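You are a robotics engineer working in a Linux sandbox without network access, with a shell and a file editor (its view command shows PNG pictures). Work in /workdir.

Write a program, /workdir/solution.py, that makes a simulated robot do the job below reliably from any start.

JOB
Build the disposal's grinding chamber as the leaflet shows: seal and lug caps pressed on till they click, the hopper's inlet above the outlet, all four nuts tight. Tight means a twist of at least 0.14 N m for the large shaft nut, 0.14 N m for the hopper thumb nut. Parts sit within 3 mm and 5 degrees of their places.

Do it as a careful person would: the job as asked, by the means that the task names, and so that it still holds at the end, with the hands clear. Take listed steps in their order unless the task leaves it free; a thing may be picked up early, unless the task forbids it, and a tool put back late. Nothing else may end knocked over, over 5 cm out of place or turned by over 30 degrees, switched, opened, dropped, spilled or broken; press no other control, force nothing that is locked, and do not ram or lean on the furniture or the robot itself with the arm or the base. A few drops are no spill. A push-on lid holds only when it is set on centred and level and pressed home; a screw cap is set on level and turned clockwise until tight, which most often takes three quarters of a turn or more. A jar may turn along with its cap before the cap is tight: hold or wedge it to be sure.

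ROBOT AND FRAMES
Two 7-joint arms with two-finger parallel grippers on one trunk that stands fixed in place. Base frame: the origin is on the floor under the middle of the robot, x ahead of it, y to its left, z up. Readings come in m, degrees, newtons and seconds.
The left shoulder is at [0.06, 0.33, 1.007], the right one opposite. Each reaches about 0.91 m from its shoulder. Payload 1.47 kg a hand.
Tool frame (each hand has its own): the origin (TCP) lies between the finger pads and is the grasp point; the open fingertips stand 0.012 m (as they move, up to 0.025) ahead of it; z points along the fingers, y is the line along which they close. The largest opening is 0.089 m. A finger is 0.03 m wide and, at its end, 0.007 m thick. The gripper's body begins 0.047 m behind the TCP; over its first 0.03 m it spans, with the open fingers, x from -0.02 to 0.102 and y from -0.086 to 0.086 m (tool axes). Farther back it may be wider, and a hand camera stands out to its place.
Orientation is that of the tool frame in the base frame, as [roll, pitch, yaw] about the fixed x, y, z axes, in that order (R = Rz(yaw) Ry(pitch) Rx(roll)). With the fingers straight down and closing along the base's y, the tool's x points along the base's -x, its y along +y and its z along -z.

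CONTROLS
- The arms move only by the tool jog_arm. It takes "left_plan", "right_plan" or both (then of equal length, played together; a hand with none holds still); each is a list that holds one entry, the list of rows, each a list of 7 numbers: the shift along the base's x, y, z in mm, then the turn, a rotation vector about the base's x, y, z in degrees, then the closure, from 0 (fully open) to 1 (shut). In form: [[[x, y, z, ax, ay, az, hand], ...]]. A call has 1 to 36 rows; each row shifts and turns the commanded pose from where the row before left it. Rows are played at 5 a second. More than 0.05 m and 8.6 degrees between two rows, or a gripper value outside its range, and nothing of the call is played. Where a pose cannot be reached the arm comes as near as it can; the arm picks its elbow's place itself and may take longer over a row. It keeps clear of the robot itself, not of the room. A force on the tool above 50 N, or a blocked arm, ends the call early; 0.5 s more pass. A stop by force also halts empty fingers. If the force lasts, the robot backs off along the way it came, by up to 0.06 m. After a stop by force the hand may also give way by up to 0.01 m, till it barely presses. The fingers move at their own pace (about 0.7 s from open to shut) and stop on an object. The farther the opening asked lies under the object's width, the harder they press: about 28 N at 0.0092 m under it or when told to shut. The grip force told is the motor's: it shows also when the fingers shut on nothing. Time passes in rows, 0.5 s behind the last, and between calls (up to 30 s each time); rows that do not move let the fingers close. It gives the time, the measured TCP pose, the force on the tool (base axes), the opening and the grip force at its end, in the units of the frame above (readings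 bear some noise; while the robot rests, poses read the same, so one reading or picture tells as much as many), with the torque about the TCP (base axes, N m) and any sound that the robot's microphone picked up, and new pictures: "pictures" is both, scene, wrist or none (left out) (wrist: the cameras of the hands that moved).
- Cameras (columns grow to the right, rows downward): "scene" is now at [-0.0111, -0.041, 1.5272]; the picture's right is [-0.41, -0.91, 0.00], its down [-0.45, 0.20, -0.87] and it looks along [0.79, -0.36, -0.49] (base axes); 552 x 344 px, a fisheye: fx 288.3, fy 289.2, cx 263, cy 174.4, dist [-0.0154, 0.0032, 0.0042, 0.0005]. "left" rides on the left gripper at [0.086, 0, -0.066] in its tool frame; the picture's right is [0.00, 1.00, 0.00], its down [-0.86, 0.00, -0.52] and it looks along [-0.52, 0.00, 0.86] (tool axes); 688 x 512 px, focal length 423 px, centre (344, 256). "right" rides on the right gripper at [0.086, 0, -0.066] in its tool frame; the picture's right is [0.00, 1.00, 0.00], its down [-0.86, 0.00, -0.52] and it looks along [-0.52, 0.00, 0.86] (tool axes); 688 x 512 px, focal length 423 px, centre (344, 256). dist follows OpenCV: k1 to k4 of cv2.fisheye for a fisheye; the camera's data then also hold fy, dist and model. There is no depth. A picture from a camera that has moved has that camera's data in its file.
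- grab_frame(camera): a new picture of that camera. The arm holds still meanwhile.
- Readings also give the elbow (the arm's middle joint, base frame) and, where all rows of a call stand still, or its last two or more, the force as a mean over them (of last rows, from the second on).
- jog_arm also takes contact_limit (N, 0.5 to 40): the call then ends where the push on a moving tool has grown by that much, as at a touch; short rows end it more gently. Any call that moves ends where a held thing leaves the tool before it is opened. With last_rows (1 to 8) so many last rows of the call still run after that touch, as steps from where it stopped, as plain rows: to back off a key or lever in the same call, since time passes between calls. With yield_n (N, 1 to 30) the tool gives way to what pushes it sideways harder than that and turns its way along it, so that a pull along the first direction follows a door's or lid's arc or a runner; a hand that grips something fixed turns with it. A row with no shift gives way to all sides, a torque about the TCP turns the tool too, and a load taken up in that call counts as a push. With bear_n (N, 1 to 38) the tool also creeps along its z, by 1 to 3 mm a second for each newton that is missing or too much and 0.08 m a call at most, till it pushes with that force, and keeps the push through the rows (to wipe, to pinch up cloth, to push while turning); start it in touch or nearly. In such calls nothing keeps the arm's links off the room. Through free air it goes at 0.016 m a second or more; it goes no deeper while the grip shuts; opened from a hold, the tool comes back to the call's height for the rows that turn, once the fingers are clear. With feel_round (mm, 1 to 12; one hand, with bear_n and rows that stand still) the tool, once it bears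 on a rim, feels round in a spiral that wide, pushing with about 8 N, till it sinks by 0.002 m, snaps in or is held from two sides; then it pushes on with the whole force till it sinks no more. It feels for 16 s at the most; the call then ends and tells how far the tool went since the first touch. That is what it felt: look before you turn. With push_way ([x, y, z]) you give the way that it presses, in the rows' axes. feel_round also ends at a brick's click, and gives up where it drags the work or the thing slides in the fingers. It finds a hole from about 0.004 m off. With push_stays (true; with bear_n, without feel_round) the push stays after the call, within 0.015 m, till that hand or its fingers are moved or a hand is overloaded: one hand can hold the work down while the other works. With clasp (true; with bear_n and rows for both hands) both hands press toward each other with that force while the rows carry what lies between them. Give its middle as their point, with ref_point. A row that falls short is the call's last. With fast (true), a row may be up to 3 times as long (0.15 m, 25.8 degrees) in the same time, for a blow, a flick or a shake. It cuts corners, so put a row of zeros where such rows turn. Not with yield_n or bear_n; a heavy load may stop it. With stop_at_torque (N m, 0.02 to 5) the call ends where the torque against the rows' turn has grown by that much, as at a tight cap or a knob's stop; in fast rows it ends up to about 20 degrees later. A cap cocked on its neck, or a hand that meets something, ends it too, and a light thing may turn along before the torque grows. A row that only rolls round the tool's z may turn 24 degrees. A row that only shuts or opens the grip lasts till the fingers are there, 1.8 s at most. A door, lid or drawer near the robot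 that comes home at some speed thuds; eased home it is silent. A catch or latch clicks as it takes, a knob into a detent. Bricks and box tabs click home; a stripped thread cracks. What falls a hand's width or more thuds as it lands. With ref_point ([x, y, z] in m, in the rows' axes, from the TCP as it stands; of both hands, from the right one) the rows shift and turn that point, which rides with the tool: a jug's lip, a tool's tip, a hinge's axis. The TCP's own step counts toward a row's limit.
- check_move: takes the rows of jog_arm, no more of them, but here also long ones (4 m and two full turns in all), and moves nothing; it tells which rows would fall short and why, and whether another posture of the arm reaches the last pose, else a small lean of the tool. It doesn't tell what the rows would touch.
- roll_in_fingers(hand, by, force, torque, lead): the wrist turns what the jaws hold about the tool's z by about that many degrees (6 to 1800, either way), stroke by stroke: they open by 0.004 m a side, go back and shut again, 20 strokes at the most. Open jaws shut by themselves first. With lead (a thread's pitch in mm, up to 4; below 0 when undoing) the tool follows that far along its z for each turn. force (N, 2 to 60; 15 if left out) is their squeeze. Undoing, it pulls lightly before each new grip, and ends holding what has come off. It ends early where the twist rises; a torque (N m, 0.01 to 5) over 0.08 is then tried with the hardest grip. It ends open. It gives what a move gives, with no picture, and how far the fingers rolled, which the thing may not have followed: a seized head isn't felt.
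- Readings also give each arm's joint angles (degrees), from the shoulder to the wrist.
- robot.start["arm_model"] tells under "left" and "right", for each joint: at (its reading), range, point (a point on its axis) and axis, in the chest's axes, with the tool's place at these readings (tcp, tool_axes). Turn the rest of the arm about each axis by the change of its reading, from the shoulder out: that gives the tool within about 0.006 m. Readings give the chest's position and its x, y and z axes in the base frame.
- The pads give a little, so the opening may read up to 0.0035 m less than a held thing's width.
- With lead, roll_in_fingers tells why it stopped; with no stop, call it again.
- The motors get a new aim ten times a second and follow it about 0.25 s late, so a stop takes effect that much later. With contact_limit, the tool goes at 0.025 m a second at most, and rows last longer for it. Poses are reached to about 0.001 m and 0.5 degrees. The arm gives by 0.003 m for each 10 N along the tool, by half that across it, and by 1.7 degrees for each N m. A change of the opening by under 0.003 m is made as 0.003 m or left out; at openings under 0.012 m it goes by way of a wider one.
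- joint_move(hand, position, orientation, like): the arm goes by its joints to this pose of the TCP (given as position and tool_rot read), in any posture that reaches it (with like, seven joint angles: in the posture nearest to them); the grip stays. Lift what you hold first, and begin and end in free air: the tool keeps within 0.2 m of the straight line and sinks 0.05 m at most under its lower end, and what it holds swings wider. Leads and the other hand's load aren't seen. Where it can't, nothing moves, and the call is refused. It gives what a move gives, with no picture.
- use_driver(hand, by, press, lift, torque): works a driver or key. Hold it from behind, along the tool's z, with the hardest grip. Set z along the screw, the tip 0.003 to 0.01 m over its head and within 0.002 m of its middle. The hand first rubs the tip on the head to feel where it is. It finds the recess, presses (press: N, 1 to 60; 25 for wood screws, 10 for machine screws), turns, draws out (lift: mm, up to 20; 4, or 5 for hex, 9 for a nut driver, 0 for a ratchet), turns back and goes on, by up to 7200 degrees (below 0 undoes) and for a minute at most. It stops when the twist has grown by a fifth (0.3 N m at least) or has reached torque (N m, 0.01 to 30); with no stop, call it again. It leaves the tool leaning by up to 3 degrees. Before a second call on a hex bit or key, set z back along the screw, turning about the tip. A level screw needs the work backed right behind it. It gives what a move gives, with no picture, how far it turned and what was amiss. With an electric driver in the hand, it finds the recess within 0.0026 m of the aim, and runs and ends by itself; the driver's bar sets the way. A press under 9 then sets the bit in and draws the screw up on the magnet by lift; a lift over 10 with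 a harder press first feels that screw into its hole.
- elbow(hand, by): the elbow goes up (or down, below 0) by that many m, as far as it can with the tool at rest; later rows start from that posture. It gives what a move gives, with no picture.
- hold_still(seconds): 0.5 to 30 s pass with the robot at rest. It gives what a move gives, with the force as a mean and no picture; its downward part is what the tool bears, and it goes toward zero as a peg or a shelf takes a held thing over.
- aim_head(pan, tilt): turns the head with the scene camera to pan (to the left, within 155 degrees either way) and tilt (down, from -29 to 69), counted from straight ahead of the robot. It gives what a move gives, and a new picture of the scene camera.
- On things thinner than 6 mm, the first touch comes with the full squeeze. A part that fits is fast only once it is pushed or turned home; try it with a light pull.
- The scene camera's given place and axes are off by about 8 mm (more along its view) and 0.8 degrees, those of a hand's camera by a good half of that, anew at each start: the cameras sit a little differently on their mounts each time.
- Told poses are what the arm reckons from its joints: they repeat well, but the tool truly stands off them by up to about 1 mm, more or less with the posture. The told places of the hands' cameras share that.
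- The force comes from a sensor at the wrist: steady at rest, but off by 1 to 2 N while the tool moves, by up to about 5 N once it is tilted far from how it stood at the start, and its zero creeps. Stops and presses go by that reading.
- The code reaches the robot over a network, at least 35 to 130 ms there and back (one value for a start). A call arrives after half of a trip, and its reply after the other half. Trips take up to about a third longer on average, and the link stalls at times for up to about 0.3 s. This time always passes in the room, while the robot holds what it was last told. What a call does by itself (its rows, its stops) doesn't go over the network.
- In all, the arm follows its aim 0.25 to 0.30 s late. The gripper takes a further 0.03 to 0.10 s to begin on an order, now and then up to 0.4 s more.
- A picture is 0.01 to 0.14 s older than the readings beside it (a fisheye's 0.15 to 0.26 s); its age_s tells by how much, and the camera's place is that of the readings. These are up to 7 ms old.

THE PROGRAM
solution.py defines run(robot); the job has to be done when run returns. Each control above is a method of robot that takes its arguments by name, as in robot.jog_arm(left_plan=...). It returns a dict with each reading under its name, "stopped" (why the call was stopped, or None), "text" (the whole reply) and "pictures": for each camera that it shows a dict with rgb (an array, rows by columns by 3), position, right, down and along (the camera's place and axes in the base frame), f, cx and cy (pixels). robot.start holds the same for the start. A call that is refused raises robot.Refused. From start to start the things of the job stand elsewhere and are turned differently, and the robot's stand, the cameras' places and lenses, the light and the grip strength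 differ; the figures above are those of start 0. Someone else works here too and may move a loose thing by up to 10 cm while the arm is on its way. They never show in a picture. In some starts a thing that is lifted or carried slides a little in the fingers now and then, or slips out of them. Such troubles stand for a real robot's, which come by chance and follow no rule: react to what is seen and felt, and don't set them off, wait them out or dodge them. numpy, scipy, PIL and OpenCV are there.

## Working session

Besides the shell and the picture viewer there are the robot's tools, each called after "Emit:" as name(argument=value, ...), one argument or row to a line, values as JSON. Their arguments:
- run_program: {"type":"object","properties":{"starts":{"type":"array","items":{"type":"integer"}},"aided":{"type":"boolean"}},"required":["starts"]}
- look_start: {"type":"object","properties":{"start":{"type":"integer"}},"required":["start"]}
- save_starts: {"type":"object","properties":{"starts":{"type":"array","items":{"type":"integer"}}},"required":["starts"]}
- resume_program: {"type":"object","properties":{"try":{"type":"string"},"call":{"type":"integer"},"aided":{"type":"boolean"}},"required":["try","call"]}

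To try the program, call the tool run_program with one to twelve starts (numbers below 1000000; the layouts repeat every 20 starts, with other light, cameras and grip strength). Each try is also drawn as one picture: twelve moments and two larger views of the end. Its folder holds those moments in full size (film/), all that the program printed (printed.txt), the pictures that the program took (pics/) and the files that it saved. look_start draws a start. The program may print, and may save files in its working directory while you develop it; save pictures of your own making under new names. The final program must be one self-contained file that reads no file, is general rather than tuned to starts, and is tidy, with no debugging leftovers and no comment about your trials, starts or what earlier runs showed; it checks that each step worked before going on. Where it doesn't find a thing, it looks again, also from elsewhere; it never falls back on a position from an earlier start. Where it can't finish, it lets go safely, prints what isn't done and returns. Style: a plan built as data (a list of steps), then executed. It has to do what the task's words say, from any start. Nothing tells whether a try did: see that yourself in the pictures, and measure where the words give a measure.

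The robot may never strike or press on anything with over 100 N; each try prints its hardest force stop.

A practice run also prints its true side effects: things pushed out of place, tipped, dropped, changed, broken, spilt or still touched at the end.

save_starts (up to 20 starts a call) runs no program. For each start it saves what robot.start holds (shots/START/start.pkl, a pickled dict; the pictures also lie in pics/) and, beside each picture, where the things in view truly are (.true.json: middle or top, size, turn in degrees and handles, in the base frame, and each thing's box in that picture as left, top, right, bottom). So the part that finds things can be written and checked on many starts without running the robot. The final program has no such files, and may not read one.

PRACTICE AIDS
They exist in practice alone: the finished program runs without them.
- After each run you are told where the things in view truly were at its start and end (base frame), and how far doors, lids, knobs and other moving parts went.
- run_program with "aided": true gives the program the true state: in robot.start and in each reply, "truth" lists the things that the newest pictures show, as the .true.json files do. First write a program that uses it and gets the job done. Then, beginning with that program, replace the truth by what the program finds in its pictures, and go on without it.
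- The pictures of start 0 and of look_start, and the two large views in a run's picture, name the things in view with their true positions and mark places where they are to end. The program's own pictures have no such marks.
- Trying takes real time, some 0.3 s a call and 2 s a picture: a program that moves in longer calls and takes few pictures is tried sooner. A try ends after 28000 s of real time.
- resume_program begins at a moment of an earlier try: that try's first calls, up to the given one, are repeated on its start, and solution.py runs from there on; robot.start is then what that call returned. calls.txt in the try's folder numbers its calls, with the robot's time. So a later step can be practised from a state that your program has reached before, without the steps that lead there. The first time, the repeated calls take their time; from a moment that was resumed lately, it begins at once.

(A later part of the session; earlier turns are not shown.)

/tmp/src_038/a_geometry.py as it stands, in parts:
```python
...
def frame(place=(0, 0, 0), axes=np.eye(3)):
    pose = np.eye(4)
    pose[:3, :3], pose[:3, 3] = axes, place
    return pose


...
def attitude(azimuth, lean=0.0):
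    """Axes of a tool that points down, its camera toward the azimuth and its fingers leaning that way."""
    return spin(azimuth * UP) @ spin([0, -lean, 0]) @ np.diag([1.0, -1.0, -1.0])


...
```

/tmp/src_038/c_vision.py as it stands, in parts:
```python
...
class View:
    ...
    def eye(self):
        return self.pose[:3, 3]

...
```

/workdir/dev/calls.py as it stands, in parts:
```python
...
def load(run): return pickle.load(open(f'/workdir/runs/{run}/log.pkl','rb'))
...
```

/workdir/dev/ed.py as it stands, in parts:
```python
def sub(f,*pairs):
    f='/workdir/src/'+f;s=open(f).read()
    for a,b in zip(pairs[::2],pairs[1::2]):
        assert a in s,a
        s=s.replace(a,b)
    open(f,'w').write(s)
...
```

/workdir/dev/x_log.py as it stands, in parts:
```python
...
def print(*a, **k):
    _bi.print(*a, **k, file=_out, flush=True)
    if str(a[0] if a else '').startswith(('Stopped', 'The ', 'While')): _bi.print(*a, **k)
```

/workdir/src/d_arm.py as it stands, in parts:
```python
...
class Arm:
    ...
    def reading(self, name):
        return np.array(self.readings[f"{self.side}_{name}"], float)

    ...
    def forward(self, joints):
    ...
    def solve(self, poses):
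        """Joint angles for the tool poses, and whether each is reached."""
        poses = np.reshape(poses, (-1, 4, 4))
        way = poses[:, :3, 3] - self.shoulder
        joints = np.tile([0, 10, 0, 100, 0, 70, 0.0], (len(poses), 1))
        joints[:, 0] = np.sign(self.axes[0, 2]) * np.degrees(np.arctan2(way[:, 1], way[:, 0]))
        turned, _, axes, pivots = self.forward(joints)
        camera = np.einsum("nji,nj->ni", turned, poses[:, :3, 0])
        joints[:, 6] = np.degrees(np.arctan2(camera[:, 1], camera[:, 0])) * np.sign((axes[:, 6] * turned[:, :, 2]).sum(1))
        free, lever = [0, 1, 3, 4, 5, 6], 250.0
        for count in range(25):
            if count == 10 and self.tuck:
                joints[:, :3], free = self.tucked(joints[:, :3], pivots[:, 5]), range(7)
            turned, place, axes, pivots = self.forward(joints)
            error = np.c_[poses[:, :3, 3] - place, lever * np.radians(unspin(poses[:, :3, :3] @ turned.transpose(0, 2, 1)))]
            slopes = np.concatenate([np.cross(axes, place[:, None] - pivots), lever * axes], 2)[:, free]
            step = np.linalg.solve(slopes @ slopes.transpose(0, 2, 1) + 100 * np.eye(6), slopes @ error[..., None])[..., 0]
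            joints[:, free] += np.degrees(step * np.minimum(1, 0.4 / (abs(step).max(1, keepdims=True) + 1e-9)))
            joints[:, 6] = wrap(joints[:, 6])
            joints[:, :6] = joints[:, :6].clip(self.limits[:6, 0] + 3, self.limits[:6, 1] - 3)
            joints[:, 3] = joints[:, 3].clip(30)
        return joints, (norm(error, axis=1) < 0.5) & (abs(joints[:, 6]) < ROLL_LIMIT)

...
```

```bash
cd /workdir/src; cat g_build.py
```

```text
# ---------------------------------------------------------------- screwing a nut on

SNUG, ENOUGH, TIGHT = 0.11, 0.16, 0.2     # N m; the job asks for 0.14
GIVE = 0.06                     # mm that the hand yields between strokes for each newton that pushes it aside


class Wrench:
    """A hand that turns a nut on its thread, stroke by stroke between two azimuths."""

    def __init__(self, arm, grip, pitch, seat, height, low, high):
        self.arm, self.grip, self.pitch = arm, grip, pitch
        self.seat, self.height = seat, height       # the height of the seat, and that of the nut over it as its turns tell
        self.middle, self.span = (low + high) / 2, high - low
        self.wide = grip.width + 5

    def roll(self, angle, opening):
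        count = int(abs(angle) / 23) + 1
        return [self.arm.row(self.pitch * angle / count / 360 * UP, angle / count * UP, opening)] * count + [self.arm.row(opening=opening)]

    def wind_back(self):
        arm = self.arm
        level_with_nut = self.seat + max(0, self.height) + self.grip.tips + fingertips(self.grip.width)
        shift = [*arm.reading("force")[:2] * GIVE, level_with_nut - arm.pose[2, 3]]
        return [arm.row(opening=self.wide), arm.row(shift, opening=self.wide),
                *self.roll(self.span / 2 - wrap(yaw_of(arm.pose) - self.middle), self.wide)]

    def run_down(self):
        """Makes a few quick strokes, and tells whether the nut has come snug."""
        arm = self.arm
        arm.asked = self.grip.width - 4
        rows, onward = self.wind_back(), [arm.row(), *self.roll(-self.span, arm.asked)]
        again = [arm.row(opening=self.wide), *self.roll(self.span, self.wide), *onward]
        repeats = (ROWS - 1 - len(rows) - len(onward)) // len(again)
        stopped = arm.play([*rows, *onward, *again * repeats, arm.row()], stop_at_torque=SNUG)
        print(f"[{self.height:.1f} M{arm.reading('moment')[2]:.2f} F{norm(arm.reading('force')):.0f}]" if stopped else ".", end="")  # dbg
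        if stopped and "torque" not in stopped:
            raise Trouble(stopped)
        if not stopped and not arm.grips:
            raise Trouble("the nut is not between the fingers")
        self.height -= self.pitch * self.span * (repeats + 1) / (1 + bool(stopped)) / 360
        return bool(stopped)

    def tighten(self):
        """Turns on in small steps, and tells the greatest twist that was read at rest."""
        arm = self.arm
        arm.play(self.wind_back())
        zero, most = arm.reading("moment")[2], 0.0
        arm.open_to(self.grip.width - 12)
        print("{", end="")  # dbg
        for _ in range(int(min(self.span, 60) / 3)):
            arm.play([arm.row(turn=-3 * UP)])
            most = max(most, arm.reading("moment")[2] - zero)
            print(round(100 * (arm.reading("moment")[2] - zero)), end=" ")  # dbg
            if most >= TIGHT:
                break
        print("}", end="")  # dbg
        return most

    def screw(self):
        self.arm.play([self.arm.row(-0.5 * UP), *self.roll(-self.span, self.arm.asked)], stop_at_torque=2 * SNUG)
        while self.height > -6 * self.pitch:
            if self.run_down():
                for wanted in (TIGHT, TIGHT, ENOUGH, ENOUGH):
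                    if (twist := self.tighten()) >= wanted:
                        print(" stroke", round(self.span))  # dbg
                        return
                    if twist < SNUG / 2:
                        break
        raise Trouble("the nut does not get tight")


# ---------------------------------------------------------------- the steps

SEATED = 2.5                    # the job allows 3
SHAFT_GRIP = Grip(12.4, 12, slack=16)


@dataclass
class Survey:
    """Find a tray to one side of the motor, and its parts."""
    side: float
    tray: Kind
    parts: list
    attempts = 2

    def __str__(self):
        return f"finding the {self.tray.name}"

    def do(self, builder):
        builder.survey(self.side, self.tray, self.parts)


@dataclass
class Chore:
    """Something that is done to the motor as a whole."""
    text: str
    do: object
    attempts = 3

    def __str__(self):
        return self.text


@dataclass
class Mount:
    """Put a part on. Heights count from its seat, which is given in the frame of the motor or of the fitted `guide`."""
    kind: Kind
    seat: np.ndarray
    entry: float                # the height at which it begins to slide over something
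    rests: float = 0.0          # the height up to which it may stay before it is pressed, screwed or let fall
    guide: Kind = MOTOR
    snaps: float = 0.0          # the force with which it is pressed on till it clicks
    pitch: float = 0.0          # of its thread
    drop: float = 0.0           # the height at which the fingers have to let it go
    blind: bool = False         # whether it hides its seat, which is then looked at beforehand
    attempts = 8

    def __str__(self):
        return f"fitting a {self.kind.name}"

    def do(self, builder):
        builder.mount(self)


class Builder(Mover):
    def __init__(self, robot):
        super().__init__(robot)
        self.home = None                        # where the motor stood, if it has been drawn nearer
        self.part, self.tight = None, False     # the part that is being fitted, and whether it has been screwed tight

    def carry_out(self, step):
        """Does a step. After a mishap it frees the hand, looks where things are now, and goes on from there."""
        for attempt in range(step.attempts):
            try:
                if attempt:
                    self.recover(step)
                return step.do(self)
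            except Trouble as trouble:
                print(f"While {step}: {trouble}.")
        raise Trouble("it went wrong too often")

    def release(self, step):
        """Frees the hand that was at work. A part that is down on its seat stays there."""
        if arm := self.active:
            if arm.load and self.over_seat(step) and self.height(step) <= step.rests + 2:
                arm.load = None
            self.free_hand(arm)

    def recover(self, step):
        self.release(step)
        near = self.part and apart(self.part.pose, self.seat(step)) < 60
        if self.motor:
            self.relocate(self.motor, self.main)
        if self.part and not (near and self.locate(self.main, step)):
            self.relocate(self.part)

    def withdraw(self, step):
        try:
            self.release(step)
            self.clear_hands()
        except Trouble as trouble:
            print(f"The hands are not clear: {trouble}.")

    # where the part is to go

    def guide(self, step):
        return next(thing for thing in (self.motor, *self.fitted) if thing.kind is step.guide)

    def seat(self, step):
        guide = self.guide(step)
        return (guide.pose if guide.kind.period else frame(guide.place, self.motor.pose[:3, :3])) @ step.seat

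    def height(self, step):
        return self.part.place[2] - self.seat(step)[2, 3]

    def over_seat(self, step):
        return apart(self.part.pose, self.seat(step)) < SEATED

    def seated(self, step):
        fast = any(arm.clicked for arm in self.arms) if step.snaps else self.tight or not step.pitch
        return fast and self.over_seat(step) and self.height(step) < SEATED + step.drop

    def examine(self, thing, view, turns=(0,)):
        """A thing that has hardly moved, as a picture shows it; it may have made one of the turns."""
        slack, others = [1, 1, 0.5, 0, 0, 2 * bool(thing.kind.period)], self.things(thing)
        starts = [thing.pose @ level(yaw=turn) for turn in turns] + search(thing.kind, view, thing.place, 6, [yaw_of(thing.pose)])
        return max((fit(thing.kind, pose, [view], slack, others, (4, 3, 2, 1.5, 1, 1)) for pose in starts), key=lambda seen: seen.score)

    def track(self, guide, view):
        """Updates the pose of the motor or a fitted part from a picture, and tells whether it is still about where it was."""
        seen = self.examine(guide, view, (-7, -3.5, 0, 3.5, 7) if guide.kind is FLYWHEEL else (0,))
        print("  track", guide.kind.name.split()[-1], (seen.place - guide.place).round(1), round(wrap(yaw_of(seen.pose) - yaw_of(guide.pose)), 1), round(seen.score, 2))  # dbg
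        if seen.score < 0.4:
            return False
        riders = {MOTOR: self.fitted, FLYWHEEL: [t for t in self.fitted if t.kind in (LUG, CAP)]}.get(guide.kind, [])
        for rider in riders:
            rider.pose = seen.pose @ inv(guide.pose) @ rider.pose
        guide.pose = seen.pose
        return True

    def sight(self, guide, view):
        if not self.track(guide, view):
            raise Trouble(f"the {guide.kind.name} is no longer where it was")

    def locate(self, arm, step):
        """Looks for the part on or over its seat, from several sides if need be, and tells whether it is there."""
        part, tilt = self.part, 5 * bool(step.drop)
        slack = [0.5, 0.5, 4, tilt, tilt, 3 * bool(part.kind.period)]
        for turn in (None, 0, 60, -60):
            view = arm.look() if turn is None else self.overlook(arm, self.seat(step)[:3, 3], 230, turn)
            self.track(self.guide(step), view)
            seat = self.seat(step)
            for height in np.arange(0, step.entry, 5):
                seen = fit(part.kind, shifted(seat, height * UP), [view], slack, self.things(part), WIDE)
                if seen.score > 0.5 and apart(seen.pose, seat) < SEATED and (part.kind.hue is None or has_colour(seen, view)):
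                    print("  CONFIRM", turn or "", (seen.place - seat[:3, 3]).round(1), round(wrap(yaw_of(seen.pose) - yaw_of(seat)), 1), round(tilt_of(seen.pose), 1) or "", round(seen.score, 2))  # dbg
                    part.pose = seen.pose
                    return True
        return False

    # fitting a part

    def mount(self, step):
        if not self.part:
            self.part = min((t for t in self.loose if t.kind is step.kind), key=lambda t: apart(t.pose, self.motor.pose))
            self.tight = self.arms[0].clicked = self.arms[1].clicked = False
        if not self.seated(step) and not (self.locate(self.put_on(step), step) and self.seated(step)):
            raise Trouble("it does not show on its seat")
        self.part.pose = level(self.part.place - self.height(step) * UP, yaw_of(self.part.pose))
        self.loose.remove(self.part)
        self.fitted.append(self.part)
        self.part = None

    def put_on(self, step):
        """Brings the part onto its seat, makes it fast and lets go. Returns the arm that did it."""
        part, strokes = self.part, self.strokes(step) if step.pitch else {}
        facing = {arm: high for arm, (_, high) in strokes.items()}
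        goal, lift = shifted(self.seat(step), step.drop * UP), step.entry + HOVER - step.drop
        arm = (self.take_again if self.over_seat(step) else self.fetch)(step, goal, lift, facing)
        if not self.over_seat(step) or self.height(step) > step.rests + 2:
            self.insert(arm, step)
        if step.pitch:
            arm.load = None
            Wrench(arm, step.kind.grip, step.pitch, self.seat(step)[2, 3], self.height(step), *strokes[arm]).screw()
            self.tight = True
        if step.snaps:
            self.press(arm, step)
        self.let_go(arm, part.kind.grip)
        return arm

    def fetch(self, step, goal, lift, facing):
        route = self.prepare(self.part, goal, lift, facing)
        if step.blind:
            self.travel(route.arm, shifted(goal @ route.give, (lift + 20) * UP), step.kind.grip.wide)
            self.sight(self.guide(step), route.arm.look())
        self.pick(self.part, route)
        return route.arm

    def take_again(self, step, goal, lift, facing):
        """Takes hold of a part that is on the way down to its seat."""
        grip, route = step.kind.grip, self.route(self.part, goal, lift, step.kind.grip.lean, facing, goal)
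        if not (arm := route.arm):
            raise Trouble("it is out of reach")
        height = self.height(step)
        self.travel(arm, shifted(self.seat(step) @ route.give, max(step.entry + HOVER, height + 20) * UP), grip.wide - 2)
        self.track(self.guide(step), arm.look())
        self.take_hold(arm, shifted(self.seat(step) @ route.give, height * UP), grip)
        arm.load, arm.hold, arm.taken = self.part, inv(route.give), None
        arm.settle()
        return arm

    def insert(self, arm, step):
        def lower(limit):
            arm.feel(shifted(arm.pose, (step.drop - 3 - self.height(step)) * UP), 1.8, limit)

        arm.clicked = False
        self.travel(arm, shifted(self.seat(step), (step.entry + HOVER) * UP) @ inv(arm.hold))
        for _ in range(2):
            self.gauge(arm, view := arm.look())
            if not step.blind:
                self.sight(self.guide(step), view)
            tool = self.seat(step) @ inv(arm.hold)
            arm.glide(shifted(tool, (step.entry + 3) * UP), 4)
            arm.feel(shifted(tool, (step.drop - 3) * UP), 1.8)
            print("  down", (self.part.place - self.seat(step)[:3, 3]).round(1), round(arm.reading("force")[2]))  # dbg
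            if self.height(step) > step.rests + 1:
                lower(6)
                print("  again", (self.part.place - self.seat(step)[:3, 3]).round(1), round(arm.reading("force")[2]))  # dbg
            if self.height(step) > step.rests + 2 and arm.grips and not step.drop:
                arm.play([arm.row()] * 3, bear_n=8, feel_round=3, push_way=[0, 0, -1])
                print("  FELT", (self.part.place - self.seat(step)[:3, 3]).round(1), arm.reading("force"))  # dbg
                lower(4)
            missed = step.blind and self.height(step) < step.rests / 2 - 2
            if self.height(step) <= step.rests + 2 and arm.grips and not missed:
                return
            arm.feel(shifted(arm.pose, (step.entry + HOVER - self.height(step)) * UP), 3, 9)
        raise Trouble("it does not go on")

    def press(self, arm, step):
        """Presses the held part on till it clicks. A soft one is let go and pressed on its top."""
        grip = step.kind.grip
        if grip.soft:
            self.let_go(arm, grip, step.kind.shape.high + 4)
            arm.open_to(grip.width - 15)
        start = arm.pose
        for more in (0, 5, 10):
            arm.feel(shifted(start, -40 * UP), 1.5, step.snaps + more)
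            print("  press", more, arm.clicked, round(arm.pose[2, 3] - self.seat(step)[2, 3] - fingertips(arm.opening), 1), round(arm.reading("force")[2]))  # dbg
            if grip.soft or not arm.clicked:
                arm.play(arm.rows_to(start, 3))
            if arm.clicked:
                return
        raise Trouble("it does not click")

    def strokes(self, step):
        """For each arm that can turn a nut on its seat, the azimuths between which it can."""
        seat, grip, strokes = self.seat(step), step.kind.grip, {}
        for arm in self.arms:
            azimuths = arm.radial(seat[:3, 3]) + np.arange(-178, 179, 4)
            tools = [frame(seat[:3, 3]) @ grasp(grip, azimuth, 0) for azimuth in azimuths]
            free = np.isfinite(self.strain(arm, tools, grip.wide - 2, step.entry + HOVER, self.things(self.part)))
            runs = np.flatnonzero(np.diff(np.r_[0, free, 0])).reshape(-1, 2)
            if len(runs) and np.diff(runs).max() > 4:
                first, last = runs[np.diff(runs).argmax()]
                middle, half = (azimuths[first] + azimuths[last - 1]) / 2, min(57, (azimuths[last - 1] - azimuths[first]) / 2)
                strokes[arm] = middle - half, middle + half
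        if not strokes:
            raise Trouble("no hand has room to turn it")
        return strokes

    def true_up(self):
        """Turns the flywheel, which has play on its shaft, back by a cap, and then each lug by itself."""
        (wheel,), caps, lugs = ([t for t in self.fitted if t.kind is kind] for kind in (FLYWHEEL, CAP, LUG))
        arm = self.main
        for _ in range(5):
            view = self.overlook(arm, wheel.place, 200, wrap(yaw_of(self.motor.pose) + 90 - arm.radial(wheel.place), 180))
            self.sight(self.motor, view)
            self.sight(wheel, view)
            for lug in lugs:
                lug.pose = self.examine(lug, view, range(-12, 13, 6)).pose
            askew = {t: wrap(yaw_of(t.pose) - yaw_of(self.motor.pose), t.kind.period) for t in (wheel, *lugs)}
            print("  askew", np.round(list(askew.values()), 1))  # dbg
            if not (thing := next((t for t in askew if abs(askew[t]) > 2.2), None)):
                return
            self.twiddle(arm, min(caps, key=lambda cap: apart(cap.pose, arm.pose)) if thing is wheel else thing, thing.place, -askew[thing])
        raise Trouble("they stay askew")

    def twiddle(self, arm, part, pivot, angle):
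        """Takes hold of a fitted part and turns it about a pivot."""
        grip = part.kind.grip
        tools = [level(part.place, yaw_of(self.motor.pose if part.kind is CAP else part.pose)) @ grasp(grip, azimuth, 0) for azimuth in (0, 180)]
        tool = tools[self.strain(arm, tools, grip.wide, 30, self.things()).argmin()]
        self.travel(arm, shifted(tool, 35 * UP), grip.wide)
        self.take_hold(arm, tool, grip)
        arm.glide(level(pivot, angle) @ level(-pivot) @ arm.pose, 1)
        self.let_go(arm, grip)

    # the motor as a whole

    def needs(self, motor):
        """The arms and the places of their tools that are the hardest to reach, for a pose of the motor."""
        nuts = [(self.main, motor @ stud @ shifted(grasp(THUMB_NUT.grip, 0, 0), 35 * UP)) for stud in STUDS]
        arm = self.nearest_arm(next(t for t in self.loose if t.kind is GASKET).place)
        return nuts + [(arm, frame(motor[:3, 3] + 45 * UP) @ grasp(GASKET.grip, arm.radial(motor[:3, 3]) - 90, 0, 1))]

    def comfortable(self, motors, margin):
        fine = np.ones(len(motors), bool)
        for column in zip(*map(self.needs, motors)):
            arm = column[0][0]
            places = [pose[:3, 3] + (REACH_MARGIN + margin) * heading(arm.radial(pose[:3, 3])) for _, pose in column]
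            fine &= arm.reaches([frame(place, attitude(arm.radial(place))) for place in places])
        return fine

    def draw_motor(self):
        """Pulls the motor by its shaft until the hands reach all its studs."""
        for _ in range(3):
            if self.comfortable([self.motor.pose], 2)[0]:
                return
            back = bearing(-self.motor.place)
            shifts = np.array([far * heading(back + aside) for far in range(15, 181, 5) for aside in range(-60, 61, 6)])
            shifts = shifts[self.comfortable([shifted(self.motor.pose, shift) for shift in shifts], 10)]
            if not len(shifts):
                break
            base = Shape(*[solid for solid in MOTOR.shape.solids if solid.rough])
            gaps = np.min([self.clearance(base, [shifted(self.motor.pose, share * shift + 8 * UP) for shift in shifts],
                                          self.things(self.motor), 8) for share in (0.5, 1)], 0)
            best = (norm(shifts, axis=1) + 15 * (8 - gaps)).argmin()
            print("DRAW", shifts[best].round(), gaps[best].round())  # dbg
            self.pull(self.main, shifts[best])
        raise Trouble("the motor's studs are out of reach")

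    def pull(self, arm, shift):
        grip = SHAFT_GRIP
        tools = [frame(self.motor.place) @ grasp(grip, bearing(shift) + side * turn, lean)
                 for lean in range(0, 31, 5) for turn in (90, 105, 120, 135) for side in (-1, 1)]
        costs = self.strain(arm, tools, grip.wide, 50, self.things()) + np.arange(len(tools))
        if not np.isfinite(costs).any():
            raise Trouble("the motor is out of reach")
        on_shaft = inv(self.motor.pose) @ tools[costs.argmin()]
        self.travel(arm, shifted(self.motor.pose @ on_shaft, 50 * UP), grip.wide)
        self.sight(self.motor, arm.look())
        self.take_hold(arm, self.motor.pose @ on_shaft, grip)
        self.home = self.motor.place if self.home is None else self.home
        arm.glide(shifted(arm.pose, shift * (1 + 2 / norm(shift))), 4)
        self.let_go(arm, grip, 50)
        self.move_motor(shifted(self.motor.pose, shift))
        self.relocate(self.motor, arm)
        print("  motor", (self.motor.place - self.home).round(1), round(yaw_of(self.motor.pose), 1))  # dbg

    def return_motor(self):
        for _ in range(3):
            if self.home is None or norm(way := (self.home - self.motor.place) * (1, 1, 0)) < 25:
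                return
            print("RETURN", way.round(1), round(yaw_of(self.motor.pose), 1))  # dbg
            self.push(way / norm(way), norm(way))
        raise Trouble("the motor is not back in its place")

    def push(self, ahead, distance):
        """Pushes the motor with shut fingers: low on its body so that it can't tip, and in one go, as jerks would swing the lugs."""
        point = self.motor.place + (55 - FLANGE) * UP - 70 * ahead
        tools = [frame(point - fingertips(0) * axes[:, 2], axes) for axes in (attitude(bearing(ahead), lean) for lean in range(55, 86, 2))]
        costs = {arm: sum(self.strain(arm, [shifted(tool, -back * ahead) for tool in tools], 0, 0, self.things()) for back in (5, 55))
                 for arm in self.arms}
        arm = min(costs, key=lambda arm: costs[arm].min() + 20 * (arm is not self.active))
        if not np.isfinite(costs[arm]).any():
            raise Trouble("no hand has room to push the motor")
        touch = tools[costs[arm].argmin()]
        print("   lean", arm.side, round(180 - tilt_of(touch)), np.isfinite(costs[arm]).sum(), costs[arm].min().round())  # dbg
        self.travel(arm, shifted(touch, -55 * ahead), 0)
        if arm.feel(shifted(touch, 15 * ahead), 4):
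            start = arm.pose
            arm.play(arm.rows_to(shifted(start, (distance + 10) * ahead + 4 * UP), 10))
            self.move_motor(shifted(self.motor.pose, apart(arm.pose, start) * ahead))
        for _ in range(2):
            arm.play(arm.rows_to(shifted(arm.pose, -30 * ahead), 8))
        self.relocate(self.motor, arm)
        print("  back", (self.motor.place - self.home).round(1), round(yaw_of(self.motor.pose), 1))  # dbg

    def clear_hands(self):
        for arm in self.arms:
            self.rest(arm)


# ---------------------------------------------------------------- the plan

PLAN = [
    Chore("finding the motor", Builder.find_motor),
    Survey(-90, PARTS_TRAY, [RING, FLYWHEEL, SEAL, SPACER, SHAFT_NUT, CAP, CAP, LUG, LUG, THUMB_NUT, THUMB_NUT, THUMB_NUT]),
    Survey(90, HOPPER_TRAY, [GASKET, HOPPER]),
    Chore("drawing the motor within reach", Builder.draw_motor),
    Mount(SEAL, level(), entry=50, rests=9, snaps=30),
    Mount(SPACER, level(9 * UP), entry=41),
    Mount(FLYWHEEL, level(19 * UP), entry=31),
    Mount(SHAFT_NUT, level(40 * UP), entry=10, rests=8.5, pitch=1.25),
    *[Mount(LUG, shifted(pin, 4 * UP), entry=15, guide=FLYWHEEL) for pin in PINS],
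    *[Mount(CAP, shifted(pin, 13.5 * UP), entry=5.5, rests=2.5, guide=FLYWHEEL, snaps=16) for pin in PINS],
    Chore("truing up the flywheel and its lugs", Builder.true_up),
    Mount(RING, level(), entry=51),
    Mount(GASKET, level(), entry=51, rests=36.5, drop=34, guide=RING, blind=True),
    Mount(HOPPER, level(8 * UP), entry=43, blind=True),
    *[Mount(THUMB_NUT, shifted(stud, 13 * UP), entry=13, rests=7, pitch=1.0, blind=True) for stud in STUDS],
    Chore("pushing the motor back to its place", Builder.return_motor),
    Chore("clearing the hands", Builder.clear_hands),
]


def run(robot):
    builder = Builder(robot)
    for number, step in enumerate(PLAN):
        try:
            builder.carry_out(step)
        except Trouble as trouble:
            print(f"Stopped while {step}: {trouble}.")
            print("Not done: " + "; ".join(map(str, PLAN[number:])) + ".")
            builder.withdraw(step)
            return
    print("The grinding chamber is built.")
```

```bash
cd /workdir/dev; python3 - <<'E'
from ed import sub
sub('d_arm.py','range(7)','list(range(7))','100 * np.eye(6)','100 * np.eye(len(free))')
E
cat ed.py | head -30; cat mock.py; diff /tmp/src_038/d_arm.py ../src/d_arm.py; for f in a_geometry b_catalogue c_vision e_bench f_work g_build; do diff -q /tmp/src_038/$f.py ../src/$f.py; done
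```

```text
def sub(f,*pairs):
    f='/workdir/src/'+f;s=open(f).read()
    for a,b in zip(pairs[::2],pairs[1::2]):
        assert a in s,a
        s=s.replace(a,b)
    open(f,'w').write(s)
def cut(f,a,b,new):
    f='/workdir/src/'+f;s=open(f).read();i=s.index(a);j=s.index(b,i+1) if b else len(s);open(f,'w').write(s[:i]+new+s[j:])
"""kinematic dry run of the whole plan with perfect vision"""
import lib
from lib import *
from lay import things
NAMES={'compact disposal motor':MOTOR,'shaft spacer':SPACER,'flywheel':FLYWHEEL,'swivel lug':LUG,'grind ring':RING,'body gasket':GASKET,'hopper':HOPPER,'shaft seal':SEAL,'large shaft nut':SHAFT_NUT,'lug cap':CAP,'hopper thumb nut':THUMB_NUT}
OFF={MOTOR:(0,1.5),HOPPER:(0,8.4),LUG:(3.5,0)}
def world(s):
    out=[]
    for n,L in things(s).items():
        for t in L:
            if n in NAMES:
                k=NAMES[n];z=861 if k is MOTOR else t['foot_top_z'][0]*1000
                out.append(Thing(k,level((t['centre'][0]*1000,t['centre'][1]*1000,z),t['yaw'])@level(-np.r_[OFF.get(k,(0,0)),0])))
    seal=[t for t in out if t.kind is SEAL][0];gas=[t for t in out if t.kind is GASKET][0]
    out+=[Thing(PARTS_TRAY,seal.pose@level((85,117,-4))),Thing(HOPPER_TRAY,gas.pose@level(-RACK))]
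    return out
class Robot:
    class Refused(Exception): pass
    def __init__(s,n):
        s.start=pickle.load(open(f'/workdir/shots/{n}/start.pkl','rb'));s.o=dict(s.start);s.calls=0;s.b=None;s.worst=(99,'')
    def house(s,arm,Q):
        _,_,ax,pv=arm.forward(Q);s.ey=min(getattr(s,'ey',0),(pv[:,3]-190*ax[:,3])[:,1].min())
    def put(s,h,T,like=None):
        arm=s.b.arms[h=='right'];q,ok=arm.solve(T)
        if not ok[0] and abs(q[0,6])<ROLL_LIMIT-1: print('   UNREACHABLE',h,T[:3,3],q[0].round())
        if like is not None: q=np.array([like])
        if h=='right': s.house(arm,q)
        s.o=dict(s.o);s.o[h+'_position']=T[:3,3]/1000;s.o[h+'_tool_rot']=Rotation.from_matrix(T[:3,:3]).as_euler('xyz',degrees=True);s.o[h+'_joint angles']=q[0];s.o['text']='heard: snap';s.calls+=1;s.o['stopped']=None;return s.o
    def joint_move(s,hand,position,orientation,like):
        arm=s.b.arms[hand=='right'];q0=arm.reading('joint angles');R,p,_,_=arm.forward(q0+np.linspace(0,1,25)[:,None]*(np.array(like)-q0));Ts=np.array([frame(b,a) for a,b in zip(R,p)])
        if hand=='right': s.house(arm,q0+np.linspace(0,1,25)[:,None]*(np.array(like)-q0));s.ups=getattr(s,'ups',0)+(like[1]==0)
        if s.b.motor:
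            g=s.b.clearance(hand_kind(round(arm.opening),True).shape,Ts,s.b.things(arm.load),60).min()
            if arm.load: g=min(g,s.b.clearance(arm.load.shape,Ts@arm.hold,s.b.things(arm.load),60).min())
            if g<25: print('   LOW SWING',hand,round(g),Ts[0,:3,3],position)
        return s.put(hand,frame(np.array(position)*1000,Rotation.from_euler('xyz',orientation,degrees=True).as_matrix()),like)
    def jog_arm(s,left_plan=None,right_plan=None,**k):
        h='left' if left_plan else 'right';rows=(left_plan or right_plan)[0];arm=s.b.arms[h=='right'];T=arm.pose;assert len(rows)<=36;Ts=[]
        for r in rows: T=frame(T[:3,3]+r[:3],spin(r[3:6])@T[:3,:3]);Ts.append(T)
        if s.b.motor and 'contact_limit' not in k and norm(rows[0][:3])>13:
            g=s.b.clearance(hand_kind(round(arm.opening),True).shape,Ts[1:] or Ts,s.b.things(arm.load),60).min()
            if arm.load: g=min(g,s.b.clearance(arm.load.shape,np.array(Ts)@arm.hold,s.b.things(arm.load),60).min())
            if g<2: print('   CLOSE GLIDE',h,round(g),Ts[0][:3,3],T[:3,3])
        s.put(h,T);w=(1-rows[-1][6])*89
        near=[t for t in s.b.loose if apart(t.pose,T)<t.kind.grip.offset+15 and T[2,3]<t.place[2]+t.shape.high+22+10*('stop_at_torque' in k)]
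        s.o[h+'_opening']=max([w]+[t.kind.grip.width for t in near[:1]])/1000
        s.o[h+'_moment']=[0,0,.25*(rows[0][5]==-3)]
        if 'stop_at_torque' in k: s.o['stopped']='torque'
        if 'contact_limit' in k and arm.load and rows[0][2]<-1 and s.b.cur.blind and apart(arm.load.pose,s.b.motor.pose)<100: s.put(h,shifted(T,(3+s.b.cur.rests-1-s.b.cur.drop)*UP))
        if 'contact_limit' in k and abs(rows[0][2])<.1: s.o['stopped']='touch'
        return s.o
    def hold_still(s,seconds): s.calls+=1;return s.o
class Dry(Builder):
    def track(s,*a): return True
    def spot(s,*a): return True
    def examine(s,t,*a): return t
    def gauge(s,*a): pass
    def relocate(s,t,arm=None): s.overlook(arm,t.place,330)
    def locate(s,arm,step): s.part.pose=s.seat(step);return True
    def shut(s,arm,grip): arm.open_to(grip.width-grip.squeeze)
    def calibrate(s,arm,t): arm.calibrated=True;print('   CALIBRATE',arm.side)
Arm.look=lambda s:None;Arm.grips=property(lambda s:True)
import builtins;P=builtins.print
def quiet(*a,**k):
    t=str(a[0]) if a else ''
    if t.startswith('PICK'): P(a[1].split()[-1]+':%s%d/%d'%(a[2][0],a[6],a[4]),end=' ')
    elif t.startswith(' stroke'): P('~%d'%a[1],end=' ')
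    elif t.startswith(('   ','DRAW','While','RETURN')): P(*a,end='; ')
builtins.print=quiet
def fuzz(n):
    g=np.random.default_rng(n);W=world(0);m=[t for t in W if t.kind is MOTOR][0];pt,ht=W[-2:];U=g.uniform
    mode=n//1000
    c=np.array([U(430,460) if g.random()<.15 else U(610,740),U(-150,20),861]);c[1]=U(-40,10) if c[0]<500 else c[1]
    a=U(-60,85)
    new={pt:level((c[0]+a,c[1]-U(265,330),740),-90+U(-7,7)),ht:level((c[0]+np.clip(a+U(-15,55),-10,90),c[1]+U(257,295),740),-90+U(-7,7))}
    for t in W[:-2]:
        if t is m: t.pose=level(c,U(-180,180))
        else: tr=ht if t.kind in(GASKET,HOPPER) else pt;t.pose=new[tr]@inv(tr.pose)@t.pose
    for t in new: t.pose=new[t]
    if mode>1:
        ang=(-1 if mode==2 else 1)*U(35,50);T=level((0,0,0),ang)@level((U(660,720)-c[0],U(-40,40)-c[1],0))
        for t in W: t.pose=T@t.pose
    return W
for n in map(int,sys.argv[1:]):
    r=Robot(n%20 if n<1000 else 0);b=r.b=Dry(r);W=world(n) if n<1000 else fuzz(n);b.motor=[t for t in W if t.kind is MOTOR][0];b.trays=W[-2:];b.loose=[t for t in W if t.kind.grip]
    b.main=b.nearest_arm(b.motor.place+145*heading(bearing(b.motor.place)-90));b.main.calibrated=True
    for t in b.trays: b.nearest_arm(t.place).calibrated=True
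    t=time.time();P('\n==',n,b.motor.place[:2].round(),round(yaw_of(b.motor.pose)),*[(t.place-b.motor.place)[:2].round() for t in b.trays],end=' ')
    try:
        for step in PLAN[3:]: b.cur=step;step.do(b)
    except Trouble as e: P('TROUBLE',step,e)
    except Exception: import traceback; P(traceback.format_exc())
    P(round(time.time()-t),'s','elbow',round(r.ey),'ups',r.ups,flush=True)
9a10,11
> TUCK = 25.0                                     # the right elbow leans in by this much, away from the wall cabinet
> UPRIGHT = (45, 0, 0, 98, 0, 82)                 # the joint angles in which it can stand upright and be clear of it
28a31
>         self.tuck = TUCK * (side == "right")
70c73
<         turned, _, axes, _ = self.forward(joints)
---
>         turned, _, axes, pivots = self.forward(joints)
75,77c78,79
<             if count == 8 and self.side == "right":         # tucks the elbow in, away from the wall cabinet
<                 joints[:, 2] = np.clip(-2.5 * joints[:, 1], -35, 20)
<                 joints[:, 0] -= joints[:, 2] / 2
---
>             if count == 10 and self.tuck:
>                 joints[:, :3], free = self.tucked(joints[:, :3], pivots[:, 5]), list(range(7))
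81c83
<             step = np.linalg.solve(slopes @ slopes.transpose(0, 2, 1) + 100 * np.eye(6), slopes @ error[..., None])[..., 0]
---
>             step = np.linalg.solve(slopes @ slopes.transpose(0, 2, 1) + 100 * np.eye(len(free)), slopes @ error[..., None])[..., 0]
87a90,98
>     def tucked(self, shoulders, wrists):
>         """The shoulder's angles with the elbow swung inward. Of the two sets that do so, the present one is kept if it can be."""
>         lines = (wrists - self.shoulder) / norm(wrists - self.shoulder, axis=1)[:, None]
>         swung = Rotation.from_rotvec(-self.tuck * lines, degrees=True) * Rotation.from_euler("ZYZ", shoulders, degrees=True)
>         angles = swung.as_euler("ZYZ", degrees=True)
>         sets = [angles, wrap(angles * (1, -1, 1) + (180, 0, 180))]
>         present, other = sets if self.reading("joint angles")[1] > 0 else sets[::-1]
>         return np.where((abs(present) < 165).all(1, keepdims=True), present, other)
> 
153,157c164,175
<         joints = self.solve(goal)[0][0]
<         angles = Rotation.from_matrix(goal[:3, :3]).as_euler("xyz", degrees=True)
<         if stopped := self.call("joint_move", hand=self.side, position=(goal[:3, 3] / 1000).tolist(),
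<                                 orientation=angles.tolist(), like=joints.tolist()):
<             raise Trouble(stopped)
---
>         """Goes to the pose by the joints."""
>         here, there = self.reading("joint angles"), self.solve(goal)[0][0]
>         stops = [(goal, there)]
>         if self.tuck and here[1] * there[1] < 0:
>             upright = np.array([*UPRIGHT, (here[6] + there[6]) / 2])
>             axes, place, _, _ = self.forward(upright[None])
>             stops.insert(0, (frame(place[0], axes[0]), upright))
>         for pose, joints in stops:
>             angles = Rotation.from_matrix(pose[:3, :3]).as_euler("xyz", degrees=True)
>             if stopped := self.call("joint_move", hand=self.side, position=(pose[:3, 3] / 1000).tolist(),
>                                     orientation=angles.tolist(), like=joints.tolist()):
>                 raise Trouble(stopped)
```

```bash
cd /workdir/dev; export OMP_NUM_THREADS=1; nproc; cat lib.py | head -30; cat env.py; for n in 0 1 6 17; do python3 mock.py $n > /tmp/mk_$n.txt 2>&1 & done; wait; cat /tmp/mk_{0,1,6,17}.txt
```

```text
1
import sys,glob,json,pickle,time,os
src=''.join(open(f).read() for f in sorted(glob.glob('/workdir/src/[a-z]_*.py')))
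exec(compile(src,'solution.py','exec'))
from PIL import Image,ImageDraw
np.set_printoptions(precision=2,suppress=True,linewidth=180)
def pic(f):
    j=json.load(open(f.replace('.png','.json')));j['rgb']=cv2.imread(f)[...,::-1].copy();return j
CAM=frame((86,0,-66),Rotation.from_matrix(np.array([[0,1,0],[-.855,0,-.5185],[-.5185,0,.855]]).T).as_matrix())
def view(f,mount=np.eye(4),w=None):
    v=View(pic(f),mount);v.name=f
    if 'scene' not in f:
        v.tool=v.told@inv(CAM)
        if w is not None: v.hand=Thing(hand_kind(w),v.tool)
    return v
def mnt(c): return frame(c[:3],spin(c[3:]))
R1=mnt([2.36,.5,6.1,-.32,.03,-.12]);L1=mnt([4.6,1.9,-3.5,-.22,-.46,.28])
def overlay(v,things,s=3,others=(),rough=True,crop=True,size=600,gamma=.7):
    im=cv2.resize(((v.rgb/255.)**gamma*255).astype(np.uint8),None,fx=s,fy=s,interpolation=cv2.INTER_CUBIC);U=[]
    for t in things:
        P,W=t.shape.edges(apply(inv(t.pose),v.eye),rough);P=apply(t.pose,P);W=W@t.pose[:3,:3].T;k=v.shows(P,[o for o in (*others,*things) if o is not t])
        if not k.any(): continue
        n,f,c=v.nearest_edges(P[k],W[k],1);uv=v.project(P[k]);U.append(uv)
        for p,o,w in zip(uv,norm(f-uv,axis=1),c): cv2.circle(im,tuple(np.round(((p+.5)*s-.5)*16).astype(int)),18,(0,255,0) if o<.8 and w>.4 else (255,0,255),-1,cv2.LINE_AA,4)
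    im=Image.fromarray(im)
    if crop and U:
        uv=np.concatenate(U);c=(uv.max(0)+uv.min(0))/2*s;h=(uv.max(0)-uv.min(0)).max()*s/2+8*s
        im=im.crop((c[0]-h,c[1]-h,c[0]+h,c[1]+h)).resize((size,size),Image.LANCZOS)
    else: im=im.resize((size,int(size*im.height/im.width)),Image.LANCZOS)
    ImageDraw.Draw(im).text((3,3),'/'.join(getattr(v,'name','').split('/')[-3::2]),fill=(255,255,0));return im
def sheet(ims,cols=3,out='/tmp/m.png'):
from calls import *
import collections
class R: pass
def armof(L):
    r=R();r.start=L[0]['reply'];return Arm(r,'right')
if __name__=='__main__':
  E=collections.defaultdict(list)
  for r in sorted(glob.glob('/workdir/runs/03[0-8]*/log.pkl')):
    run=r.split('/')[-2];lay=int(run.split('start')[1])%20
    L=[e for e in load(run) if 'reply' in e and 'right_elbow' in e['reply']]
    if 'arm_model' not in L[0]['reply']: continue
    arm=armof(L);Q=np.array([e['reply']['right_joint angles'] for e in L])
    Q=np.concatenate([a+np.linspace(0,1,12)[:,None]*(b-a) for a,b in zip(Q[2:],Q[3:]) if abs(b-a).max()>3] or [Q])
    E[lay].append(arm.forward(Q)[3])
  for lay in sorted(E):
    P=np.concatenate(E[lay]);el,wr=P[:,3],P[:,5]
    k=(el[:,2]>1285)&(el[:,0]>-20);h=wr[:,2]>1340
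    print(lay,len(E[lay]),'elbow',el[k][el[k,1].argmin()].round(),'wrist hi',wr[h][wr[h,1].argmin()].round(),'wrist out',wr[wr[:,1].argmin()].round())
  for q in ([13.7,-18.6,-3.9,107.2,25.7,83.4,3.6],[-1.6,24.4,-18.3,60.4,21.8,98.1,6.8],[23.5,-59.3,20.4,143.8,10.7,100.0,103.2]):
    print(arm.forward(np.array([q]))[3][0].round().tolist())
  ims=[Image.open(f'/workdir/shots/{n}/pics/000_scene.png').resize((440,274)) for n in (17,0,9,4,2,6)];sheet(ims,3)

== 0 [ 666. -132.] -97 [  18. -281.] [ 15. 295.] DRAW [-40.   4.   0.] 8.0; seal:r0/0 spacer:r0/0 flywheel:r10/12 nut:r0/1 ~114 lug:r0/3 lug:r0/3 cap:r0/1 cap:r0/1 ring:r0/1 gasket:l0/7 hopper:l15/21    LOW SWING right -2 [ 300. -340. 1070.] [0.6881784045684393, -0.14776062807732188, 1.0439398690795425]; nut:r0/7 ~72 nut:r0/3 ~68 nut:r0/5 ~72 RETURN [39.8 -3.6  0. ] -97.0;    lean right 55 1 19.0; 16 s elbow -539 ups 4

== 1 [446. -23.] -93 [ -40. -287.] [ 18. 289.] seal:r0/0    LOW SWING right 22 [ 289.   -225.    981.98] [0.4455020556978681, -0.022921496065635583, 0.9819809303146607]; spacer:r0/0    LOW SWING right 18 [445.5  -22.92 979.7 ] [0.288, -0.281, 0.9796964425626941]; flywheel:r0/2 nut:r0/1    LOW SWING right 25 [445.5  -22.92 980.63] [0.288, -0.337, 0.9806266921119531]; ~114 lug:r0/2    LOW SWING right 24 [ 347.   -225.5   984.58] [0.4471244703413994, 0.008036019511756202, 0.9845753787864987]; lug:r0/3    LOW SWING right 23 [447.12   8.04 983.04] [0.346, -0.2815, 0.9830398690795424]; cap:r0/1    LOW SWING right 24 [ 346.   -338.    984.53] [0.4471244703413994, 0.008036019511756204, 0.9845349593241391]; cap:r0/1    LOW SWING right 23 [443.88 -53.88 983.08] [0.39713637734750484, -0.020386758269775193, 0.9838628723944001]; ring:r0/1 gasket:l0/6 hopper:l0/6 nut:r0/7 ~72 nut:r0/2 ~68 nut:r0/6 ~56 15 s elbow -546 ups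 0

== 6 [ 518. -473.] -54 [-177. -202.] [246. 154.] seal:r0/0    LOW SWING right 24 [ 316.   -532.    981.98] [0.5177864745084375, -0.4728816778784387, 0.9819809303146607]; spacer:r0/0    LOW SWING right 23 [ 517.79 -472.88  979.7 ] [0.277, -0.572, 0.9796964425626941]; flywheel:r0/0 nut:r0/1 ~114 lug:r0/2 lug:r0/1 cap:r0/0 cap:r0/0 ring:r0/1 gasket:r0/7 hopper:r10/21 nut:r0/7 ~72 nut:r0/6 ~24 nut:r0/4 ~72 13 s elbow -570 ups 2

== 17 [684. -34.] 86 [  44. -301.] [ 89. 268.] DRAW [-87. -24.   0.] 8.0;    LOW SWING right 13 [ 383.03 -259.49 1113.03] [0.6849710942638977, -0.03585833207114345, 0.9692689668936624]; seal:r0/0 spacer:r0/0 flywheel:r15/20 nut:r0/1 ~114 lug:r0/3 lug:r0/2 cap:r0/1 cap:r0/1 ring:r5/8 gasket:l0/6 hopper:l20/26 hopper:l5/15 nut:r0/8 ~44 nut:r0/6 ~72 nut:r0/7 ~72 RETURN [86.9 23.5  0. ] 86.0;    lean right 85 11 14.0; 22 s elbow -528 ups 4
```

```bash
cd /workdir/dev; cat > t20.py <<'E'
from lib import *
class R: pass
r=R();r.start=pickle.load(open('/workdir/shots/17/start.pkl','rb'))
arm=Arm(r,'right')
print(arm.limits, arm.reading('joint angles'))
print(arm.axes, arm.pivots, arm.zero)
for tuck in (0,25,-25):
  arm.tuck=tuck
  for p in ((300,-340,1070),(450,-340,1000),(450,-340,800),(700,-400,1000),(700,-400,770),(650,-100,1000),(650,-100,900),(350,-340,1100)):
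    T=frame(p,attitude(0));q,ok=arm.solve(T);_,_,ax,pv=arm.forward(q)
    print(tuck,p,q[0].round(),ok[0],'elbow',pv[0,3].round(),'ax4',ax[0,3],'house',(pv[0,3]-190*ax[0,3]).round())
E
python3 t20.py
```

```text
[[-175.  175.]
 [-116.  118.]
 [-175.  175.]
 [  -3.  181.]
 [-175.  175.]
 [ -95.  178.]
 [-175.  175.]] [-60.5 -47.9  43.1 116.7  31.  100.5 157.8]
[[ 0.    0.    1.  ]
 [ 0.87  0.49  0.  ]
 [-0.37  0.65  0.67]
 [ 0.41  0.76 -0.51]
 [ 0.91 -0.37  0.18]
 [ 0.38  0.93 -0.  ]
 [ 0.   -0.   -1.  ]] [[  60.03 -330.08 1007.  ]
 [  60.03 -330.08 1007.  ]
 [ -46.94 -140.92 1203.5 ]
 [  -3.14 -145.6  1231.9 ]
 [ 312.59 -230.97 1359.7 ]
 [ 312.59 -230.97 1359.7 ]
 [ 383.1  -259.75 1262.7 ]] [-60.53 -47.89  43.09 116.73  31.02 100.48 157.84]
0 (300, -340, 1070) [ -2. -47.   0. 138.  -0.  89.  -2.] True elbow [-119. -323. 1244.] ax4 [0.04 1.   0.  ] house [-127. -513. 1244.]
0 (450, -340, 1000) [ -1. -16.   0. 128.  -0.  68.  -1.] True elbow [  27. -329. 1303.] ax4 [0.03 1.   0.  ] house [  23. -519. 1303.]
0 (450, -340, 800) [ -1.   3.   0. 145.  -0.  32.  -1.] True elbow [ 127. -332. 1297.] ax4 [0.03 1.   0.  ] house [ 123. -522. 1297.]
0 (700, -400, 1000) [-6. 37.  0. 60.  0. 83. -6.] True elbow [ 277. -354. 1209.] ax4 [ 0.11  0.99 -0.  ] house [ 257. -543. 1209.]
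0 (700, -400, 770) [-6. 47.  0. 81.  0. 52. -6.] True elbow [ 309. -357. 1168.] ax4 [ 0.11  0.99 -0.  ] house [ 288. -546. 1168.]
0 (650, -100, 1000) [21. 34.  0. 65.  0. 81. 21.] True elbow [ 253. -255. 1221.] ax4 [-0.36  0.93 -0.  ] house [ 322. -432. 1221.]
0 (650, -100, 900) [21. 35.  0. 79.  0. 66. 21.] True elbow [ 258. -253. 1215.] ax4 [-0.36  0.93 -0.  ] house [ 327. -430. 1215.]
0 (350, -340, 1100) [ -2. -36.   0. 127.  -0.  89.  -2.] True elbow [ -70. -326. 1275.] ax4 [0.03 1.   0.  ] house [ -76. -516. 1275.]
25 (300, -340, 1070) [-23. -49.  13. 138.  10.  90. -15.] True elbow [-107. -245. 1238.] ax4 [ 0.25  0.95 -0.17] house [-156. -426. 1269.]
25 (450, -340, 1000) [-49. -23.  41. 128.  16.  70. -15.] True elbow [  36. -249. 1292.] ax4 [ 0.16  0.95 -0.26] house [   5. -430. 1341.]
25 (450, -340, 800) [-111.   -9.  111.  145.   15.   33.  -13.] True elbow [ 128. -289. 1294.] ax4 [-0.    0.99 -0.14] house [ 129. -477. 1321.]
25 (700, -400, 1000) [  8.  39. -26.  59.  16.  85. -14.] True elbow [ 283. -321. 1204.] ax4 [ 0.2   0.94 -0.27] house [ 244. -499. 1256.]
25 (700, -400, 770) [  6.  49. -17.  81.  16.  53. -15.] True elbow [ 313. -318. 1163.] ax4 [ 0.09  0.97 -0.22] house [ 296. -502. 1205.]
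25 (650, -100, 1000) [-142.  -36.  152.   64.   16.   83.   13.] True elbow [ 241. -218. 1215.] ax4 [-0.25  0.93 -0.28] house [ 289. -394. 1268.]
25 (650, -100, 900) [-140.  -38.  154.   78.   17.   68.   12.] True elbow [ 242. -209. 1208.] ax4 [-0.31  0.91 -0.27] house [ 301. -382. 1260.]
25 (350, -340, 1100) [-29. -39.  18. 127.  11.  91. -15.] True elbow [ -57. -246. 1267.] ax4 [ 0.26  0.95 -0.19] house [-106. -426. 1303.]
-25 (300, -340, 1070) [ 19. -49. -13. 138. -10.  90.  10.] True elbow [-114. -401. 1238.] ax4 [-0.17  0.97  0.17] house [ -81. -585. 1207.]
-25 (450, -340, 1000) [ 46. -23. -41. 128. -16.  70.  12.] True elbow [  32. -410. 1292.] ax4 [-0.12  0.96  0.26] house [  53. -592. 1244.]
-25 (450, -340, 800) [ 108.   -9. -111.  145.  -15.   33.   10.] True elbow [ 126. -375. 1294.] ax4 [0.05 0.99 0.14] house [ 116. -563. 1267.]
-25 (700, -400, 1000) [ 159.  -39. -154.   59.  -16.   85.    1.] True elbow [ 276. -387. 1204.] ax4 [0.01 0.96 0.27] house [ 275. -570. 1152.]
-25 (700, -400, 770) [ 161.  -49. -163.   81.  -16.   53.    3.] True elbow [ 305. -397. 1163.] ax4 [0.12 0.97 0.22] house [ 281. -581. 1121.]
-25 (650, -100, 1000) [  4.  36.  28.  64. -16.  83.  29.] True elbow [ 269. -290. 1215.] ax4 [-0.44  0.85  0.28] house [ 353. -452. 1162.]
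-25 (650, -100, 900) [  3.  38.  26.  78. -17.  68.  31.] True elbow [ 277. -296. 1208.] ax4 [-0.39  0.88  0.27] house [ 351. -463. 1156.]
-25 (350, -340, 1100) [ 25. -39. -18. 127. -11.  91.  11.] True elbow [ -63. -406. 1267.] ax4 [-0.19  0.96  0.19] house [ -27. -589. 1231.]
```

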